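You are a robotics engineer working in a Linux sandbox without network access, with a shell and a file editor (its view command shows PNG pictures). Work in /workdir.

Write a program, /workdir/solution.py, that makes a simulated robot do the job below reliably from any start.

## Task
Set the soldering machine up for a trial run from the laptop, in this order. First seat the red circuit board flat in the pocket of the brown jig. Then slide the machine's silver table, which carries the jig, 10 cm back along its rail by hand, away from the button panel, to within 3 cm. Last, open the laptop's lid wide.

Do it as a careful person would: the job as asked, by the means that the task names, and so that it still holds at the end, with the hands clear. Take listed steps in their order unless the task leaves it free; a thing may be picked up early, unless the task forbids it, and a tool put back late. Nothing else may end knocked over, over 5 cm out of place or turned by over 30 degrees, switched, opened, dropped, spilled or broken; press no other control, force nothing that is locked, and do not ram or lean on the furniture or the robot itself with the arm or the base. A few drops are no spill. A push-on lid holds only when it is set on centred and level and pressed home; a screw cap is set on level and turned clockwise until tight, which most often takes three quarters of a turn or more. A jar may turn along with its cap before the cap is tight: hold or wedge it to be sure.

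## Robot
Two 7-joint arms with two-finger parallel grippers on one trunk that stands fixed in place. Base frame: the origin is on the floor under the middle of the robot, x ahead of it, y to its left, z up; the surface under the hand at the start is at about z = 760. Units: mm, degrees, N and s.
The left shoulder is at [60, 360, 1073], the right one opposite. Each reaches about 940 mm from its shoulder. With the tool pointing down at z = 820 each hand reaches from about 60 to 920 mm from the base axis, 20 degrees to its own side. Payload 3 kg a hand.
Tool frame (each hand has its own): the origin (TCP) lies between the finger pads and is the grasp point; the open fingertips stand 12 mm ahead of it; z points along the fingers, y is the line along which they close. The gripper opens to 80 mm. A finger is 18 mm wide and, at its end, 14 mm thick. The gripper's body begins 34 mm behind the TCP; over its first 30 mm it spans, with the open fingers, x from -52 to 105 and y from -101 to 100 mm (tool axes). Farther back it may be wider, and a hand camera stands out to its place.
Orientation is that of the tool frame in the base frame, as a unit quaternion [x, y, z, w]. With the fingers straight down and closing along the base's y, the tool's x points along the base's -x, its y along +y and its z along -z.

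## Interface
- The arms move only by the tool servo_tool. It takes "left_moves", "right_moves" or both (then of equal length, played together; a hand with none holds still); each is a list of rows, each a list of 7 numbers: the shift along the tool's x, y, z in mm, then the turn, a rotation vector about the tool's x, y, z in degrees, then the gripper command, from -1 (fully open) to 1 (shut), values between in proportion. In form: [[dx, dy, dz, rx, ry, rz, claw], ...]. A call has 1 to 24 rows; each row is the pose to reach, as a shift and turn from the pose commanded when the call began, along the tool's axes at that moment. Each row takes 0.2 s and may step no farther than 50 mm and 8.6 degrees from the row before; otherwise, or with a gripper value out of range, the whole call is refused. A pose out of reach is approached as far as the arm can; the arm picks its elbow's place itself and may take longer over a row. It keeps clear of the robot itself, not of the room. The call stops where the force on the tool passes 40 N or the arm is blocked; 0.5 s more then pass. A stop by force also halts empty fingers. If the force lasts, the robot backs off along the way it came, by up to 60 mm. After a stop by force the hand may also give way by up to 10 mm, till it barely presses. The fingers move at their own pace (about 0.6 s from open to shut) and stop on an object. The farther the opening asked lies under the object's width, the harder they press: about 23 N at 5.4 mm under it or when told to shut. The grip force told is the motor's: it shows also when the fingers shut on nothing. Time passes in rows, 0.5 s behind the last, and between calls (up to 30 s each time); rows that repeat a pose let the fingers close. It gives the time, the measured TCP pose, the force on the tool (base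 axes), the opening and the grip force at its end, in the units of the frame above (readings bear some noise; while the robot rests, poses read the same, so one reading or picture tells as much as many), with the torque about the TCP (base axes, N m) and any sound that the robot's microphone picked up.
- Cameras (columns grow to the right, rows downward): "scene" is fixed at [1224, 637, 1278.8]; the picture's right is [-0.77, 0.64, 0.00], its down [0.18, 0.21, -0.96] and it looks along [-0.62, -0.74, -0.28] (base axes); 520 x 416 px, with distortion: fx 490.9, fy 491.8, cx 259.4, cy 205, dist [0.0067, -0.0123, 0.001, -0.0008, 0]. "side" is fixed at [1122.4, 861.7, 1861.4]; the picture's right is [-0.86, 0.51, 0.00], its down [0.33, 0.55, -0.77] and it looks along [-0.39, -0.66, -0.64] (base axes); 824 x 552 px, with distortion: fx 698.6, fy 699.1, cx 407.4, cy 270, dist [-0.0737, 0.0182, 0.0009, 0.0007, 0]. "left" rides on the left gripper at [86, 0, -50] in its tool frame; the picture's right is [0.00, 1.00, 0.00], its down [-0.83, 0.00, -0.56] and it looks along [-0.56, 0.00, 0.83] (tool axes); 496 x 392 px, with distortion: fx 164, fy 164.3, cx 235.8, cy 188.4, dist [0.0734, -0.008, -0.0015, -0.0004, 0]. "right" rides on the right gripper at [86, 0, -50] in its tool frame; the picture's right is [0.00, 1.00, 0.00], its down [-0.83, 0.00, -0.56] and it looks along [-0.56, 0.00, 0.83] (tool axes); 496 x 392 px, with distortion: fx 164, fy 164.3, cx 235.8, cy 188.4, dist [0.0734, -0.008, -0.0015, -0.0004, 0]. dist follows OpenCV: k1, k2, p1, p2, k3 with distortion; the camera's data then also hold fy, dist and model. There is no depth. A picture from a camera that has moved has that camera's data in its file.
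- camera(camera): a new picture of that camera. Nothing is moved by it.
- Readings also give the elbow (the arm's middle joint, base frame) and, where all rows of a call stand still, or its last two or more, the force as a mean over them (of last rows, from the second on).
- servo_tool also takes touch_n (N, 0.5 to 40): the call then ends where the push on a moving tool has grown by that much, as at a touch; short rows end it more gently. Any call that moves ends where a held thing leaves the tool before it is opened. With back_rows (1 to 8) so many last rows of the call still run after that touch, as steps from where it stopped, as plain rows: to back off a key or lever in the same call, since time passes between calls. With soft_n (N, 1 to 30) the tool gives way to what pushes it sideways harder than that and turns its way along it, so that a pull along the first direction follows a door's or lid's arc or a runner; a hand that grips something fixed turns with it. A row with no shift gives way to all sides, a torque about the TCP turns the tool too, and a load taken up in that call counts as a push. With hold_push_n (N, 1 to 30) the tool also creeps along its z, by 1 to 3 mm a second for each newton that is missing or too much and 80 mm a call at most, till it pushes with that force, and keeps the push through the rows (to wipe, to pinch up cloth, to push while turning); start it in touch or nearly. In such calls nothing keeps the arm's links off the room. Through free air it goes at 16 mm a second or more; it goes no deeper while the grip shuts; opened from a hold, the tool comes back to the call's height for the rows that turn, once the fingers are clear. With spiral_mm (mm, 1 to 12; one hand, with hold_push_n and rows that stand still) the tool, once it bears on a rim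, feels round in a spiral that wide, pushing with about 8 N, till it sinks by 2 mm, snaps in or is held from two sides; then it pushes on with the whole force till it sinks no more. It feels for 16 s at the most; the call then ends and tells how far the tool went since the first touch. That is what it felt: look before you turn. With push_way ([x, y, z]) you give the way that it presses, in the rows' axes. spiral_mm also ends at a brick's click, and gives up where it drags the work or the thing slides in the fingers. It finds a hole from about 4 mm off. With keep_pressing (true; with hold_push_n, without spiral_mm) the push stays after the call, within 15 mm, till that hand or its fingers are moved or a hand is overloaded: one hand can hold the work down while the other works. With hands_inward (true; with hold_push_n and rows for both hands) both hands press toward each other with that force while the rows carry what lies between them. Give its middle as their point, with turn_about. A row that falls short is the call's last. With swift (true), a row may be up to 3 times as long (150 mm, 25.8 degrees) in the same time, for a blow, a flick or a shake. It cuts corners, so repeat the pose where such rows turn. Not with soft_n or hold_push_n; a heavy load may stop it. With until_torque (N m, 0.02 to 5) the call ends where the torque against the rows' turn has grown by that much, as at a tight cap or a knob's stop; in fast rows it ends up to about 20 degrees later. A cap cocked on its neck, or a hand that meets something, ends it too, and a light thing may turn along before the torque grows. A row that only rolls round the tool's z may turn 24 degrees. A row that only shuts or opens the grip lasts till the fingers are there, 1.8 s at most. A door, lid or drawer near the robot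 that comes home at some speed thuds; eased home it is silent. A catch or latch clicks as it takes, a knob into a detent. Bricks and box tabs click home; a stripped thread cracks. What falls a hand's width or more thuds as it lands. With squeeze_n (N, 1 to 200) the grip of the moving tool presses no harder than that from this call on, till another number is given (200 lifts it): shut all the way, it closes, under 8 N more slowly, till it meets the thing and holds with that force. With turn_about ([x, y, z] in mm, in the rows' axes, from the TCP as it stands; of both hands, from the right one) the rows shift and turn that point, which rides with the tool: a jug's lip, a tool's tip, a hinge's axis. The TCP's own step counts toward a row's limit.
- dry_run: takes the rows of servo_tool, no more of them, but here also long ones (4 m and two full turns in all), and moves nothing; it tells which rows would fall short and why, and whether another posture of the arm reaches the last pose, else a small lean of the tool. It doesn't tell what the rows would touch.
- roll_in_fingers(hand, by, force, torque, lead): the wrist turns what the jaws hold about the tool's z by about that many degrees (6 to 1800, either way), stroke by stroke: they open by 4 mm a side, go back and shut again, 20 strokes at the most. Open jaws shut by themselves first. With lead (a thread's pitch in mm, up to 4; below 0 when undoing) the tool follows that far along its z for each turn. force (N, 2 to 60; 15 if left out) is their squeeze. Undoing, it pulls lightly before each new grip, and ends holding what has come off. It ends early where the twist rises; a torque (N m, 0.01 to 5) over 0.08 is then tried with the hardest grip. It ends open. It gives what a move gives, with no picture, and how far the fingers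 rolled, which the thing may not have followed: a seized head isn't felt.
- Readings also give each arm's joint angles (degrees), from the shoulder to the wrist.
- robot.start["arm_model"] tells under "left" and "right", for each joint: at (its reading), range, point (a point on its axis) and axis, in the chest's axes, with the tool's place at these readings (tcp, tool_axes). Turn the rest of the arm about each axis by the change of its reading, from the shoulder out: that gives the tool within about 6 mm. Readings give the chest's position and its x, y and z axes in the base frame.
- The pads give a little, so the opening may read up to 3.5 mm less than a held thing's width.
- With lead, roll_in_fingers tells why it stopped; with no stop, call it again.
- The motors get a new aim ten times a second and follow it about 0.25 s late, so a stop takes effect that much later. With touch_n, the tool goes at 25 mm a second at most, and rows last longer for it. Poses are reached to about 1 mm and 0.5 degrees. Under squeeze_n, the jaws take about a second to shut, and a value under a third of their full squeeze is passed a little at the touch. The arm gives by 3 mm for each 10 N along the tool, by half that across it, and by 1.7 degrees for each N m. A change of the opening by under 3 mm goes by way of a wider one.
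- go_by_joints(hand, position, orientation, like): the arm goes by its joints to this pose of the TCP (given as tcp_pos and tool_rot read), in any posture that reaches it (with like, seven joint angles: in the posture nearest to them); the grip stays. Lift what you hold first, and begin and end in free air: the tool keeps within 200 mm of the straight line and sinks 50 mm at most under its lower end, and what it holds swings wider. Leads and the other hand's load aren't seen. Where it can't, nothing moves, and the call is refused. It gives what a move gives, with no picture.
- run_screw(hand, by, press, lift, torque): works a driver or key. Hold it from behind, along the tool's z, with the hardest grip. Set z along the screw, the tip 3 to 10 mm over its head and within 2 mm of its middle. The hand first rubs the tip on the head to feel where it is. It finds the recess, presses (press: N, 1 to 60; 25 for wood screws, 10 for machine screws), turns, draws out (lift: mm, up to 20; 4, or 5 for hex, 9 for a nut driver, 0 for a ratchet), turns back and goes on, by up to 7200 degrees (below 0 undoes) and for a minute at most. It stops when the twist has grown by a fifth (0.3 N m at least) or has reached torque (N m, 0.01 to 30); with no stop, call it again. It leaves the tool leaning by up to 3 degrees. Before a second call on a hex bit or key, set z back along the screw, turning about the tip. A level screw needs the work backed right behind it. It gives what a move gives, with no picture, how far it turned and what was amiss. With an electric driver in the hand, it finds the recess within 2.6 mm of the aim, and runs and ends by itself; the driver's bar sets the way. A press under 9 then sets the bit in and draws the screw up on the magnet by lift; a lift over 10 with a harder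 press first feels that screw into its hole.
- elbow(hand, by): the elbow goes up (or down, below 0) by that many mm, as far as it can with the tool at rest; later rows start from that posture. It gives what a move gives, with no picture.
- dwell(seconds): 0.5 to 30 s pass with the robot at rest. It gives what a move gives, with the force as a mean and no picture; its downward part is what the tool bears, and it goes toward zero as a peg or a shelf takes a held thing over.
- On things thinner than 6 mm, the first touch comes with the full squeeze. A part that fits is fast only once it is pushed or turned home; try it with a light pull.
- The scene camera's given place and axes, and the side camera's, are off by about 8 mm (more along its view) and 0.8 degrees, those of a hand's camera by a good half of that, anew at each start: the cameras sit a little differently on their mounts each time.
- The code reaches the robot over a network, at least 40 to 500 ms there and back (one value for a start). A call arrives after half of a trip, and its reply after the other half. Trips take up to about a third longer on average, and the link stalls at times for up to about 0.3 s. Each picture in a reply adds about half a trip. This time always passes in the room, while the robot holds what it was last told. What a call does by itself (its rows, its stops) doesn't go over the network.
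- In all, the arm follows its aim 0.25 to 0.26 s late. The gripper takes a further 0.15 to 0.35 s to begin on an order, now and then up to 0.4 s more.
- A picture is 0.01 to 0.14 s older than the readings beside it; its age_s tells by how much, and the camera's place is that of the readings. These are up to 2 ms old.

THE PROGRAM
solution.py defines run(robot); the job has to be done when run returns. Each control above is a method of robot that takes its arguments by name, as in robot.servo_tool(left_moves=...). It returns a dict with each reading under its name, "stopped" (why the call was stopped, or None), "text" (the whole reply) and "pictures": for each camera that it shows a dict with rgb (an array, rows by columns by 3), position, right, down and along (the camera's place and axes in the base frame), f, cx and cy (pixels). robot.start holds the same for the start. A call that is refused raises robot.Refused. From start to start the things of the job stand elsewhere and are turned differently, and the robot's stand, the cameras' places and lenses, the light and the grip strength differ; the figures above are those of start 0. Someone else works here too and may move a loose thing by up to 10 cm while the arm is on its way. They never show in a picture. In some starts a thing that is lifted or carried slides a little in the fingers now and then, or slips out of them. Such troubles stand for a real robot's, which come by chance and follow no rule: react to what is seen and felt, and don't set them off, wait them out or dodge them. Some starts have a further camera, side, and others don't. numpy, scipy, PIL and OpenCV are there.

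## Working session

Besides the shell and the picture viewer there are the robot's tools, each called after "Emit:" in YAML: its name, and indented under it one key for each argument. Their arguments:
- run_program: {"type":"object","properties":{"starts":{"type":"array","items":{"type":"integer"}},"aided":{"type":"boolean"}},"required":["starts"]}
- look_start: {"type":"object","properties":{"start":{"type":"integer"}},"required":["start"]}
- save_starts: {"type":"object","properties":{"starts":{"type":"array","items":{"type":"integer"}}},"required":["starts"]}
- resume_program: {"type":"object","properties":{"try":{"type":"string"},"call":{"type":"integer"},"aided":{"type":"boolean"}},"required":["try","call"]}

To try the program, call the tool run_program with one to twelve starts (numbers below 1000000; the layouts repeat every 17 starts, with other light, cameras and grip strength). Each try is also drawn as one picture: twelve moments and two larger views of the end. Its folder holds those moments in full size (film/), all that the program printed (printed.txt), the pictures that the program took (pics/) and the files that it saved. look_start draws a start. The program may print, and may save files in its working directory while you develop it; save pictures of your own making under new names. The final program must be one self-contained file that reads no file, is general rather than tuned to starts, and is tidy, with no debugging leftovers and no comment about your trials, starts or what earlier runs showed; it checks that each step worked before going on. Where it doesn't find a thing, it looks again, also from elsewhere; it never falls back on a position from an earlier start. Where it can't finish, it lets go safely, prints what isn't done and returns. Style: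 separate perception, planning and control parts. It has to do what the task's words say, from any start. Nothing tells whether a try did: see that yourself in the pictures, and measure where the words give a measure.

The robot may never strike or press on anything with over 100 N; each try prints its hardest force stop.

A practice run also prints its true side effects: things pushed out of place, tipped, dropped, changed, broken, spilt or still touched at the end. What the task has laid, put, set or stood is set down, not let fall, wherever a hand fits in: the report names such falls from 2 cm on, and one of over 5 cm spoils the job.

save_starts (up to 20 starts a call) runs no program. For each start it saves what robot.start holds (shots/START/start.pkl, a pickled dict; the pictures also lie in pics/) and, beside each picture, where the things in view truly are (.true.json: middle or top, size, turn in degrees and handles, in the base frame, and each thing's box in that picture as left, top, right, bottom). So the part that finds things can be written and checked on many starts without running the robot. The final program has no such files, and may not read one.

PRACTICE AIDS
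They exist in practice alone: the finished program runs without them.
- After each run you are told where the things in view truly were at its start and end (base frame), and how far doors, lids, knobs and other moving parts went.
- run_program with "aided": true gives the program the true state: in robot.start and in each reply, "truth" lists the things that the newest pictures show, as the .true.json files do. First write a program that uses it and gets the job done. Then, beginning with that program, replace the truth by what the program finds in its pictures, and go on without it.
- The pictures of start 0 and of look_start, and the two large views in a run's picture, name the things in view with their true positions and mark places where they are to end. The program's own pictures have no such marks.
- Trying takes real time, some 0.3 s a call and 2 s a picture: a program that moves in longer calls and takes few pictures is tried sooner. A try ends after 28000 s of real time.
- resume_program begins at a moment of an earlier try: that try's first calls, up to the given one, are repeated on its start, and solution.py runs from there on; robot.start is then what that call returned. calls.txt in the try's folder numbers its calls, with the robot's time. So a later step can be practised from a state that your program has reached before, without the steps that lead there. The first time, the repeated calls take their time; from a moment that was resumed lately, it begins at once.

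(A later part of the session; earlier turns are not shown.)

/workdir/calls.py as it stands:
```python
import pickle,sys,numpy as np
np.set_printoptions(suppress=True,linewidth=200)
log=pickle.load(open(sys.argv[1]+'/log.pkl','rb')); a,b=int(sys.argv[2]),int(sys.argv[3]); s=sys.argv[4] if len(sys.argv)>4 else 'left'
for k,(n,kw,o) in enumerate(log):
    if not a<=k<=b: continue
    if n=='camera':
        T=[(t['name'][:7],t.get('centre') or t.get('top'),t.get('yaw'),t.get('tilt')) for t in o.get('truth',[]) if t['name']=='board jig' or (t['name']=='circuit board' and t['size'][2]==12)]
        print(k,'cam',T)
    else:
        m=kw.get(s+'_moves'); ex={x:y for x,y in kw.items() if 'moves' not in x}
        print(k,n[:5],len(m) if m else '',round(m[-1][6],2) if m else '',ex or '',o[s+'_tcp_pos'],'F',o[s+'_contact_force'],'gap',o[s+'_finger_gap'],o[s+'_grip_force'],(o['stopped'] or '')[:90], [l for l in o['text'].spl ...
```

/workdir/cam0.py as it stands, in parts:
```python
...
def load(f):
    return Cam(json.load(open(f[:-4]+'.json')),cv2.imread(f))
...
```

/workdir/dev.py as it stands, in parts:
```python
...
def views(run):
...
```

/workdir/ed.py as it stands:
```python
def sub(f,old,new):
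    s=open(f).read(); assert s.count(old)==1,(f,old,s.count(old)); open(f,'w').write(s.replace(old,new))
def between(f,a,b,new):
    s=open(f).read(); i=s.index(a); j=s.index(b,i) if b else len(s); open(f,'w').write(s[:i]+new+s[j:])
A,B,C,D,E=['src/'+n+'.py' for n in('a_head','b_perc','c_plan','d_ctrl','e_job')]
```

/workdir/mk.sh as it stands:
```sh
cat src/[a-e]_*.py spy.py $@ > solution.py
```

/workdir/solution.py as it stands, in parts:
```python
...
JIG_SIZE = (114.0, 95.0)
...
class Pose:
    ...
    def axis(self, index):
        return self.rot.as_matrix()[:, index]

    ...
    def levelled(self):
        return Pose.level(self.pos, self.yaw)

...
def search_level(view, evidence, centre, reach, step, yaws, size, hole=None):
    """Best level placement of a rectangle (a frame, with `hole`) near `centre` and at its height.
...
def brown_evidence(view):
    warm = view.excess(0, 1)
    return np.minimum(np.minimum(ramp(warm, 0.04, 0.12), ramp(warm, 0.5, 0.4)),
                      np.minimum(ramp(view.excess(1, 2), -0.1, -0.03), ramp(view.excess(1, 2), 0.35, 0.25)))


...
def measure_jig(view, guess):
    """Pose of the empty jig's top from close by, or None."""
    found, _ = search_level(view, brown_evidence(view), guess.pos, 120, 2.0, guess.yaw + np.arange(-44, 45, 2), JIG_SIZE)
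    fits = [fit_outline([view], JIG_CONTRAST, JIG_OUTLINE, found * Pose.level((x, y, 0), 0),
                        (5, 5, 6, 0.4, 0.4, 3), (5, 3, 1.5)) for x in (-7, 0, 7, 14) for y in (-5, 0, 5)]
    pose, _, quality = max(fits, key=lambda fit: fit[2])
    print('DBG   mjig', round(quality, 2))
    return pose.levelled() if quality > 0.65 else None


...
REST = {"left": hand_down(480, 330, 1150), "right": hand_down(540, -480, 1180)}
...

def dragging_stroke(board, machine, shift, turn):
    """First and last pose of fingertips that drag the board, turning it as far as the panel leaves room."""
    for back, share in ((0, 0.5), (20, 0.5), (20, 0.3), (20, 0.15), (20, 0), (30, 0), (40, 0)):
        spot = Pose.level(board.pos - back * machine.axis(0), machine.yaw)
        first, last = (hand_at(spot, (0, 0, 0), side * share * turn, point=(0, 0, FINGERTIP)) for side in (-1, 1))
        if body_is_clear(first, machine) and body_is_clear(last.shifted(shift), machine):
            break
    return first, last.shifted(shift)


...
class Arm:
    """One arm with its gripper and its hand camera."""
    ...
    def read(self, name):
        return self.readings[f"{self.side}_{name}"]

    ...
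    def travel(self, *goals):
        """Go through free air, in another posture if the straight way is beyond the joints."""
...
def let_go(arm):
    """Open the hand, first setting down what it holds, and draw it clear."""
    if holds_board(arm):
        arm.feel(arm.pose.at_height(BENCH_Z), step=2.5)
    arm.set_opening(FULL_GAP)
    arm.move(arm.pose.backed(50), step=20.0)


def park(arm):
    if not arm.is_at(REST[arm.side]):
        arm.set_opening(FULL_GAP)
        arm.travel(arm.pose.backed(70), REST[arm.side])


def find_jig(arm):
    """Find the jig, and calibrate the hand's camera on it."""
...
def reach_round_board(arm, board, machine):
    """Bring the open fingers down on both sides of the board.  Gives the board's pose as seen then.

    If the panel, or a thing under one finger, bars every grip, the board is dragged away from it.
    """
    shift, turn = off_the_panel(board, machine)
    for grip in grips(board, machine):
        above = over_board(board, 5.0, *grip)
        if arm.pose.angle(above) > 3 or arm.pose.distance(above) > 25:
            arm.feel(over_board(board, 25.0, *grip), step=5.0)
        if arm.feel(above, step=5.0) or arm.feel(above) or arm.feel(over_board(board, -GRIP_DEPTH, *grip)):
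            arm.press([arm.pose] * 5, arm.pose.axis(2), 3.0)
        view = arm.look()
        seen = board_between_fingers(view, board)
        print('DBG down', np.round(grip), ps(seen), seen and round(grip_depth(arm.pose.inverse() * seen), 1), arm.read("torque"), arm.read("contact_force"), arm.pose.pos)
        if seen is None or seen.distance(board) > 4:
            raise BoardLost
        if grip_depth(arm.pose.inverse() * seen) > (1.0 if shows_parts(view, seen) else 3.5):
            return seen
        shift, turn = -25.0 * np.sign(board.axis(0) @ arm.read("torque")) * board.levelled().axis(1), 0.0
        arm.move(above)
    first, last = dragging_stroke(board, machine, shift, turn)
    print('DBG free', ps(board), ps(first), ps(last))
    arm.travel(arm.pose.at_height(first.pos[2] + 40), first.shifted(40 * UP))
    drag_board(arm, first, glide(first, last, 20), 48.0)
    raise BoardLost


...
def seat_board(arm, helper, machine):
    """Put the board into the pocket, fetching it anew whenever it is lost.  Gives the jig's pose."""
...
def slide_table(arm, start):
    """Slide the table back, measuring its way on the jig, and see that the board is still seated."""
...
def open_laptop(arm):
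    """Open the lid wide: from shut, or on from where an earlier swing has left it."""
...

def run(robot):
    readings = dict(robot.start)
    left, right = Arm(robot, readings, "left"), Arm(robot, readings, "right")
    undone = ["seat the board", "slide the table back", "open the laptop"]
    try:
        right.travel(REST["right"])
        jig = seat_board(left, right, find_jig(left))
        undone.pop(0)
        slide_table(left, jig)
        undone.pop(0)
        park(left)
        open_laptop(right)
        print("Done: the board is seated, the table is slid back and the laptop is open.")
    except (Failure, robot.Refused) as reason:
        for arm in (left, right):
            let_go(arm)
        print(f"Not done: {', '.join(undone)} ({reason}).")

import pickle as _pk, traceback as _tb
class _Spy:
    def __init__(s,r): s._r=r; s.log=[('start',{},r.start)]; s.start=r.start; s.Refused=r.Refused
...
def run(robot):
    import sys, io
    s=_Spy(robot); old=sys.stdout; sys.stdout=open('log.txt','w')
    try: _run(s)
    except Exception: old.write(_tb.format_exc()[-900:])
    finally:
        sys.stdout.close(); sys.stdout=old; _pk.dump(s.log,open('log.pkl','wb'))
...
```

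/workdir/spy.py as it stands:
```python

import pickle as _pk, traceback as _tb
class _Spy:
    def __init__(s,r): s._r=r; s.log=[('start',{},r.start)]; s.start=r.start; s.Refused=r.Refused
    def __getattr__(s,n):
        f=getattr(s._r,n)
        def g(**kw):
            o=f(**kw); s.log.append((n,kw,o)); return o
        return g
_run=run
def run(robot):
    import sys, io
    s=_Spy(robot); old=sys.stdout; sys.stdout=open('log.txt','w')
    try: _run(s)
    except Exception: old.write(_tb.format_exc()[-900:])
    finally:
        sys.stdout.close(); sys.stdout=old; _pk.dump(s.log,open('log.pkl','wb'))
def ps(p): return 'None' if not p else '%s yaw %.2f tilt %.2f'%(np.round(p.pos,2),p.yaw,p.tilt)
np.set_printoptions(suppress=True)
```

```bash
cd /workdir && python - <<'EOF'
import pickle
log=pickle.load(open(f'runs/018_start112/log.pkl','rb'))
last=None
for k,(n,kw,o) in enumerate(log):
    for t in o.get('truth') or []:
        if t['name']=='pen':
            cur=(tuple(t['centre']),t['yaw'],tuple(t['size']))
            if cur!=last: print(k,cur)
            last=cur
EOF
python calls.py runs/017_start114 78 90 | cut -c1-200;  sed -n '1,200p' runs/017_start114/log.txt | grep -n -A16 "DROP" | sed -n 1,22p | cut -c1-190
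```

```text
0 ((550.0, 320.0, 765.0), -8.0, (142.0, 12.0, 10.0))
28 ((550.0, 320.0, 768.0), -9.0, (142.0, 12.0, 10.0))
29 ((551.0, 320.0, 774.0), -8.0, (142.0, 12.0, 10.0))
31 ((550.0, 316.0, 773.0), -6.0, (142.0, 12.0, 10.0))
32 ((548.0, 315.0, 764.0), -7.0, (142.0, 12.0, 10.0))
78 servo 2 -1.0 {'touch_n': 2.5} [546.2, 361.9, 788.3] F [0.7, -0.4, -0.1] gap 79.9 0.2  
79 servo 5 -1.0 {'touch_n': 2.5} [544.3, 362.0, 780.3] F [-0.5, -0.1, -0.1] gap 79.9 0.0 stopped in row 4 (left hand): the force on the tool changed by as much as was asked; the c 
80 servo 5 -1.0 {'hold_push_n': 3.0, 'push_way': [1.5699425411446345e-18, 3.7043559157608113e-19, 1.0]} [545.2, 361.9, 776.9] F [0.0, -0.4, 1.2] gap 79.9 0.1  
81 cam [('circuit', [578.0, 363.0, 766.0], -90.0, 0), ('circuit', [386.0, 292.0, 769.0], -91.0, 0), ('circuit', [391.0, 568.0, 769.0], -90.0, 0), ('board j', [780.0, 320.0, 956.0], -90.0, 0), ('circui
82 servo 1 1.0  [545.4, 361.7, 777.0] F [1.2, 0.7, -0.3] gap 70.7 32.8  
83 servo 4 1.0  [545.3, 361.3, 807.0] F [-0.3, 0.1, -1.1] gap 70.7 32.8  
84 cam [('circuit', [579.0, 362.0, 797.0], -89.0, 0), ('circuit', [386.0, 292.0, 769.0], -91.0, 0), ('circuit', [391.0, 568.0, 769.0], -90.0, 0), ('board j', [780.0, 320.0, 956.0], -90.0, 0), ('circui
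85 servo 9 1.0  [541.6, 343.9, 1011.2] F [0.3, -0.9, 0.3] gap 70.7 33.4  
86 servo 2 1.0  [559.0, 343.6, 1012.1] F [0.2, 0.9, -1.3] gap 70.7 32.9  
87 servo 6 -1.0  [744.8, 321.9, 1013.1] F [0.6, -0.2, -0.7] gap 80.1 0.1  ['heard: thud']
88 dwell   {'seconds': 1.0} [745.2, 321.5, 1013.6] F [0.7, 1.2, 0.1] gap 80.1 0.1  
89 cam [('circuit', [519.0, 416.0, 766.0], -136.0, 0), ('board j', [780.0, 320.0, 956.0], -90.0, 0)]
90 cam [('circuit', [519.0, 416.0, 766.0], -136.0, 0), ('board j', [780.0, 320.0, 956.0], -90.0, 0)]
42:DBG DROP [ 634.  334. 1012.] ([519.0, 416.0, 766.0], -136.0, 0)
43-DBG lost 80.1 [ 745.2  321.5 1013.6]
44-DBG   jigfit 0.79 [779.74 319.77 971.14] yaw 0.55 tilt 0.03
45-DBG   fit 0.0
46-DBG   search []
47-DBG seat None
48-DBG   search []
49-DBG spot None
50-DBG   search [('[511.72 414.71 774.43] yaw -44.58 tilt 1.12', 0.95)]
51-DBG spot [511.72 414.71 774.43] yaw -44.58 tilt 1.12
52-DBG   fit 0.95
53-DBG close 110.0 [518.06 416.43 772.02] yaw -45.40 tilt 0.24
54-DBG   fit 0.98
55-DBG close 22.0 [518.13 416.68 771.68] yaw -45.38 tilt 0.21
56-DBG   fit 1.0
57-DBG down [0. 0. 0.] [518.37 416.59 771.55] yaw -45.35 tilt 0.19 6.3 [-0.01, 0.0, -0.02] [-0.2, 0.2, -0.1] [519.6 417.  777.3]
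58-DBG   fit 0.94
--
60:DBG DROP [ 624.  338. 1013.] ([650.0, 335.0, 766.0], -90.0, 0)
61-DBG lost 79.8 [ 783.5  321.5 1013.2]
62-DBG   jigfit 0.88 [780.11 320.12 971.36] yaw 0.46 tilt 0.01
63-DBG   fit 0.0
```

```bash
cd /workdir && python calls.py runs/018_start112 22 36 | cut -c1-170; python - <<'EOF'
from dev import *
V=views('runs/018_start112')
ims=[np.clip(v.rgb[...,::-1],0,255).astype(np.uint8) for v in V if 22<=v.k<=34]
print([v.k for v in V if 22<=v.k<=34])
cv2.imwrite('v/a.png',np.hstack(ims[:4]))
EOF
```

```text
22 cam [('circuit', [621.0, 263.0, 766.0], -112.0, 0), ('board j', [780.0, 220.0, 956.0], -90.0, 0), ('circuit', [535.0, 127.0, 769.0], -91.0, 0), ('circuit', [540.0, 403
23 servo 4 -1.0  [624.1, 264.6, 806.9] F [0.4, -0.6, -0.1] gap 80.0 0.0  
24 cam [('circuit', [621.0, 263.0, 766.0], -112.0, 0), ('circuit', [540.0, 403.0, 769.0], -90.0, 0), ('circuit', [535.0, 127.0, 769.0], -91.0, 0), ('board j', [780.0, 220
25 servo 14 -1.0 {'touch_n': 2.5} [592.2, 273.2, 807.0] F [-0.3, -0.3, -0.3] gap 80.0 0.0  
26 servo 6 -1.0 {'touch_n': 2.5} [598.8, 273.2, 789.3] F [-0.4, -0.1, 0.4] gap 80.0 0.1  
27 servo 2 -1.0 {'touch_n': 2.5} [598.2, 272.0, 787.9] F [0.9, 1.1, -0.2] gap 80.0 0.0  
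28 servo 5 -1.0 {'touch_n': 2.5} [600.3, 270.9, 780.1] F [-0.3, 0.8, 1.4] gap 80.0 0.1 stopped in row 5 (left hand): the force on the tool changed by as much as was asked
29 servo 5 -1.0 {'hold_push_n': 3.0, 'push_way': [4.2089592141696095e-18, -1.7284096257568698e-18, 0.9999999999999998]} [601.1, 271.0, 778.9] F [-0.8, 0.3, 1.9] gap 80.0 
30 cam [('circuit', [622.0, 263.0, 766.0], -112.0, 0), ('circuit', [540.0, 403.0, 769.0], -90.0, 0), ('circuit', [535.0, 127.0, 769.0], -91.0, 0), ('circuit', [540.0, 495
31 servo 1 1.0  [601.4, 271.1, 778.9] F [1.2, -1.4, 3.5] gap 71.1 42.1  
32 servo 4 1.0  [602.0, 270.9, 808.2] F [-0.6, -0.3, -0.3] gap 71.1 41.5  
33 cam [('circuit', [623.0, 263.0, 796.0], -111.0, 2), ('circuit', [540.0, 403.0, 769.0], -90.0, 0), ('circuit', [535.0, 127.0, 769.0], -91.0, 0), ('board j', [780.0, 220
34 servo 12 1.0  [757.0, 220.7, 1014.6] F [0.0, -0.5, -0.6] gap 71.1 41.5  
35 cam [('circuit', [779.0, 221.0, 1003.0], -90.0, 1), ('board j', [780.0, 220.0, 956.0], -90.0, 0), ('circuit', [535.0, 127.0, 769.0], -91.0, 0)]
36 servo 7 1.0 {'touch_n': 4.0} [758.6, 219.6, 992.6] F [0.8, -1.0, -0.6] gap 71.1 41.6  Traceback (most recent call last):
  File "<stdin>", line 2, in <module>
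  File "/workdir/dev.py", line 5, in views
    eyes={s:Eye(st['pictures'][s],Pose(np.array(st[s+'_tcp_pos']),Rotation.from_quat(st[s+'_tool_rot']))) for s in('left','right')}; last=st; out=[]
                ~~~~~~~~~~~~~~^^^
KeyError: 'left'
```

View /workdir/v/a.png

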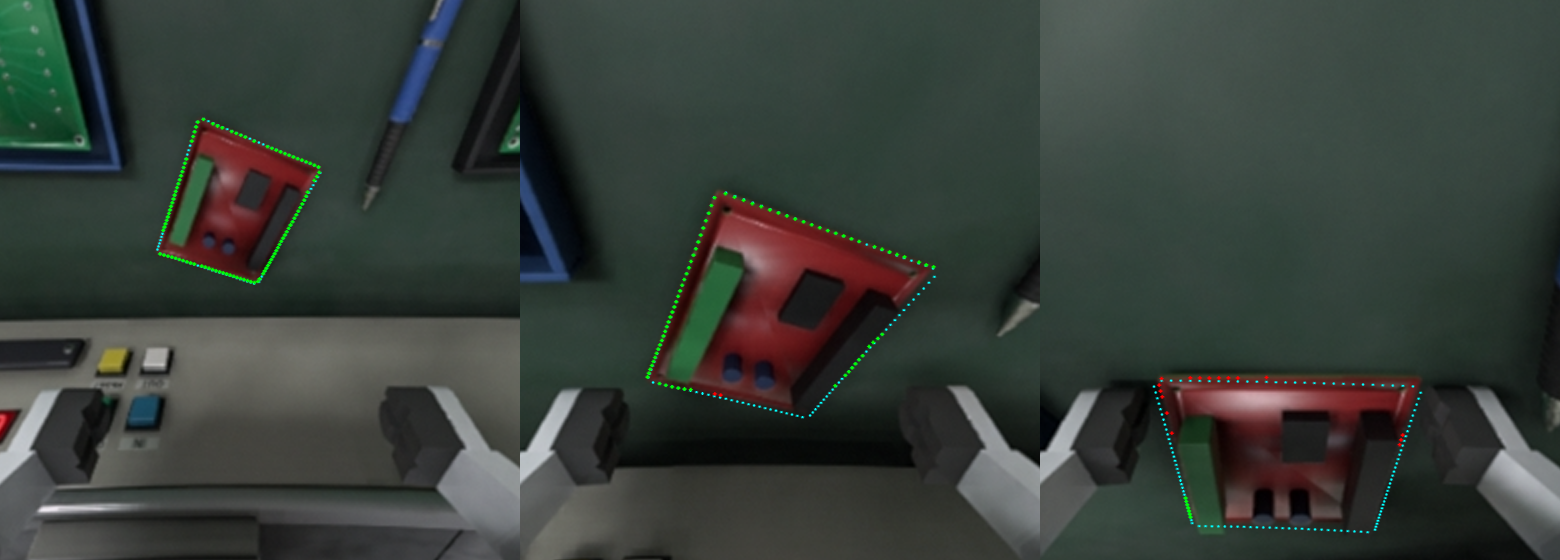

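View /workdir/runs/018_start112/film.png

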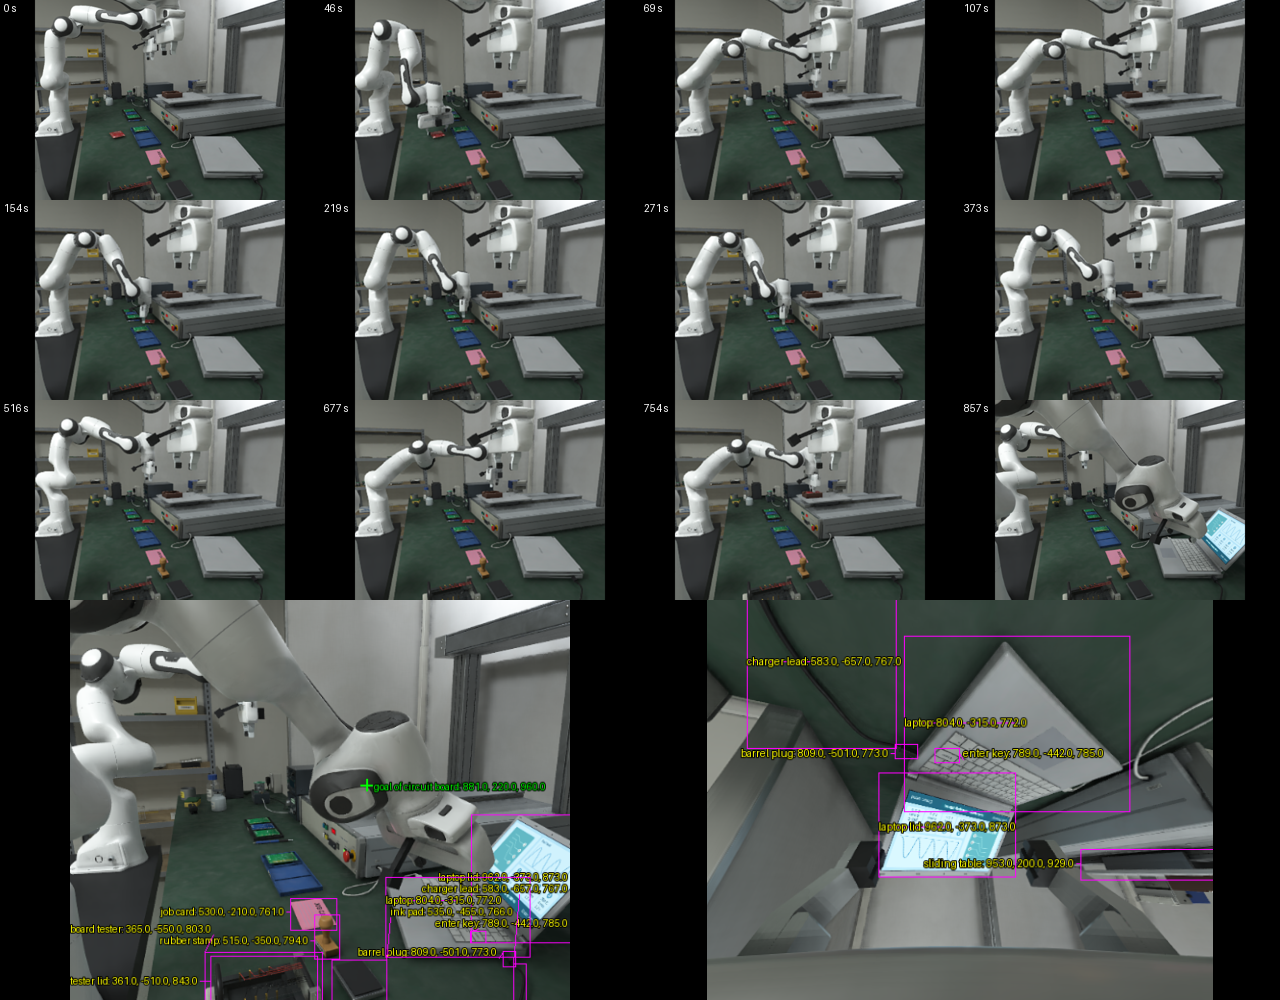

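```bash
cd /workdir && python - <<'EOF'
import pickle,json,glob
log=pickle.load(open(f'runs/018_start112/log.pkl','rb'))
for k,(n,kw,o) in enumerate(log):
    for t in o.get('truth') or []:
        if t['name']=='pen' and k>=26: print(k,t['centre'],t['yaw'],t.get('tilt'), end=' | ')
print(); print(t)
for f in sorted(glob.glob('shots/*/pics/*scene*.true.json'),key=lambda f:int(f.split('/')[1]))[:17]:
    T=[]
    for g in glob.glob(f.rsplit('/',1)[0]+'/*.true.json'):
        d=json.load(open(g)); T+= d if isinstance(d,list) else d.get('things',d.get('truth',[]))
    pick=lambda nm,c=lambda t:True:next(((t.get('centre') or t.get('top'))[:2]+[t.get('yaw')] for t in T if t['name']==nm and c(t)),None)
    print(f.split('/')[1],'pen',pick('pen'),'jig',pick('board jig'),'board',pick('circuit board',lambda t:t['size'][2]==12))
EOF
```

```text
26 [550.0, 320.0, 765.0] -8.0 0 | 27 [550.0, 320.0, 765.0] -8.0 0 | 28 [550.0, 320.0, 768.0] -9.0 5 | 29 [551.0, 320.0, 774.0] -8.0 11 | 30 [551.0, 320.0, 774.0] -8.0 11 | 31 [550.0, 316.0, 773.0] -6.0 48 | 32 [548.0, 315.0, 764.0] -7.0 54 | 33 [548.0, 315.0, 764.0] -7.0 54 | 34 [548.0, 315.0, 764.0] -7.0 54 | 35 [548.0, 315.0, 764.0] -7.0 54 | 36 [548.0, 315.0, 764.0] -7.0 54 | 37 [548.0, 315.0, 764.0] -7.0 54 | 38 [548.0, 315.0, 764.0] -7.0 54 | 39 [548.0, 315.0, 764.0] -7.0 54 | 40 [548.0, 315.0, 764.0] -7.0 54 | 41 [548.0, 315.0, 764.0] -7.0 54 | 42 [548.0, 315.0, 764.0] -7.0 54 | 43 [548.0, 315.0, 764.0] -7.0 54 | 44 [548.0, 315.0, 764.0] -7.0 54 | 45 [548.0, 315.0, 764.0] -7.0 54 | 46 [548.0, 315.0, 764.0] -7.0 54 | 47 [548.0, 315.0, 764.0] -7.0 54 | 48 [548.0, 315.0, 764.0] -7.0 54 | 49 [548.0, 315.0, 764.0] -7.0 54 | 53 [548.0, 315.0, 764.0] -7.0 54 | 54 [548.0, 315.0, 764.0] -7.0 54 | 55 [548.0, 315.0, 764.0] -7.0 54 | 56 [548.0,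 315.0, 764.0] -7.0 54 | 57 [548.0, 315.0, 764.0] -7.0 54 | 58 [548.0, 315.0, 764.0] -7.0 54 | 61 [548.0, 315.0, 764.0] -7.0 54 | 62 [548.0, 315.0, 764.0] -7.0 54 | 63 [548.0, 315.0, 764.0] -7.0 54 | 64 [548.0, 315.0, 764.0] -7.0 54 | 65 [548.0, 315.0, 764.0] -7.0 54 | 66 [548.0, 315.0, 764.0] -7.0 54 | 67 [548.0, 315.0, 764.0] -7.0 54 | 76 [548.0, 315.0, 764.0] -7.0 54 | 77 [548.0, 315.0, 764.0] -7.0 54 | 78 [548.0, 315.0, 764.0] -7.0 54 | 79 [548.0, 315.0, 764.0] -7.0 54 | 80 [548.0, 315.0, 764.0] -7.0 54 | 93 [548.0, 315.0, 764.0] -7.0 54 | 94 [548.0, 315.0, 764.0] -7.0 54 | 95 [548.0, 315.0, 764.0] -7.0 54 | 96 [548.0, 315.0, 764.0] -7.0 54 | 97 [548.0, 315.0, 764.0] -7.0 54 | 
{'name': 'test button', 'centre': [343.0, -606.0, 813.0], 'handles': [[343.0, -606.0, 817.0]], 'moves': 'slides', 'axis': [0.0, 0.0, -1.0], 'now': -0.0, 'shut_open': [0.0, 3.0]}
0 pen None jig [780.0, 270.0, -90.0] board [265.0, 26.0, 71.0]
1 pen None jig [780.0, 170.0, -90.0] board [371.0, 11.0, -168.0]
2 pen None jig [780.0, 170.0, -90.0] board [294.0, 24.0, 165.0]
3 pen [550.0, 420.0, -8.0] jig [780.0, 320.0, -90.0] board [385.0, 29.0, -140.0]
4 pen None jig [780.0, 320.0, -90.0] board [420.0, -52.0, 176.0]
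5 pen None jig [780.0, 170.0, -90.0] board [291.0, -223.0, -162.0]
6 pen None jig [780.0, 220.0, -90.0] board [446.0, -65.0, -102.0]
7 pen None jig [780.0, 170.0, -90.0] board [273.0, 86.0, -102.0]
8 pen None jig [780.0, 220.0, -90.0] board [263.0, 71.0, 147.0]
9 pen None jig [780.0, 320.0, -90.0] board [299.0, 75.0, -73.0]
10 pen None jig [780.0, 220.0, -90.0] board [388.0, 97.0, -169.0]
11 pen None jig [780.0, 220.0, -90.0] board [302.0, 134.0, 130.0]
12 pen None jig [780.0, 320.0, -90.0] board [240.0, 169.0, -94.0]
13 pen None jig [780.0, 320.0, -90.0] board [445.0, -62.0, 10.0]
14 pen None jig [780.0, 170.0, -90.0] board [333.0, -163.0, -78.0]
15 pen None jig [780.0, 270.0, -90.0] board [240.0, 25.0, 89.0]
16 pen None jig None board [293.0, -72.0, -137.0]
```

```bash
cd /workdir && python - <<'EOF'
from ed import *
sub(E,'''        shift, turn = -25.0 * np.sign(board.axis(0) @ arm.read("torque")) * board.levelled().axis(1), 0.0
''','''        shift, turn = off_the_obstacle(board, arm.read("torque"))
''')
sub(C,'''def dragging_stroke(''','''def off_the_obstacle(board, torque):
    """The same for a board beside a thing on which one finger has come down; the torque tells which."""
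    return -18.0 * np.sign(board.axis(0) @ torque) * board.levelled().axis(1), 0.0


def dragging_stroke(''')
EOF
cat > final.sh <<'EOF'
cat src/[a-e]_*.py | grep -v "print('DBG" > solution.py
EOF
sh final.sh; python -m pyflakes solution.py 2>&1 | head; awk 'length>120{print FILENAME": "FNR": "length}' solution.py; python - <<'EOF'
import re,ast
s=open('/workdir/solution.py').read(); t=ast.parse(s)
names=[n.name for n in ast.walk(t) if isinstance(n,(ast.FunctionDef,ast.ClassDef))]+[x.id for n in t.body if isinstance(n,ast.Assign) for x in n.targets if isinstance(x,ast.Name)]
print([n for n in names if len(re.findall(r'\b'+n+r'\b',s))<2]); print(len(s.split('\n')))
EOF
```

```text
python3.13: No module named pyflakes
solution.py: 325: 121
['run', '__mul__']
1162
```

```bash
cd /workdir && python - <<'EOF'
from ed import *
sub(B,'''    found, _ = search_level(view, brown_evidence(view), guess.pos, 120, 2.0, guess.yaw + np.arange(-44, 45, 2), JIG_SIZE)
''','''    yaws = guess.yaw + np.arange(-44, 45, 2)
    found, _ = search_level(view, brown_evidence(view), guess.pos, 120, 2.0, yaws, JIG_SIZE)
''')
between(E,"def run(robot):",None,'''def run(robot):
    readings = dict(robot.start)
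    left, right = Arm(robot, readings, "left"), Arm(robot, readings, "right")
    undone = ["seat the board", "slide the table back", "open the laptop", "draw the hands clear"]
    try:
        right.travel(REST["right"])
        jig = seat_board(left, right, find_jig(left))
        undone.pop(0)
        slide_table(left, jig)
        undone.pop(0)
        park(left)
        open_laptop(right)
        undone.pop(0)
        park(right)
        print("Done: the board is seated, the table is slid back and the laptop is open.")
    except (Failure, robot.Refused) as reason:
        for arm in (left, right):
            let_go(arm)
        print(f"Not done: {', '.join(undone)} ({reason}).")
''')
EOF
sh mk.sh && python -c "import ast;ast.parse(open('solution.py').read())"
```

```text
(no output)
```

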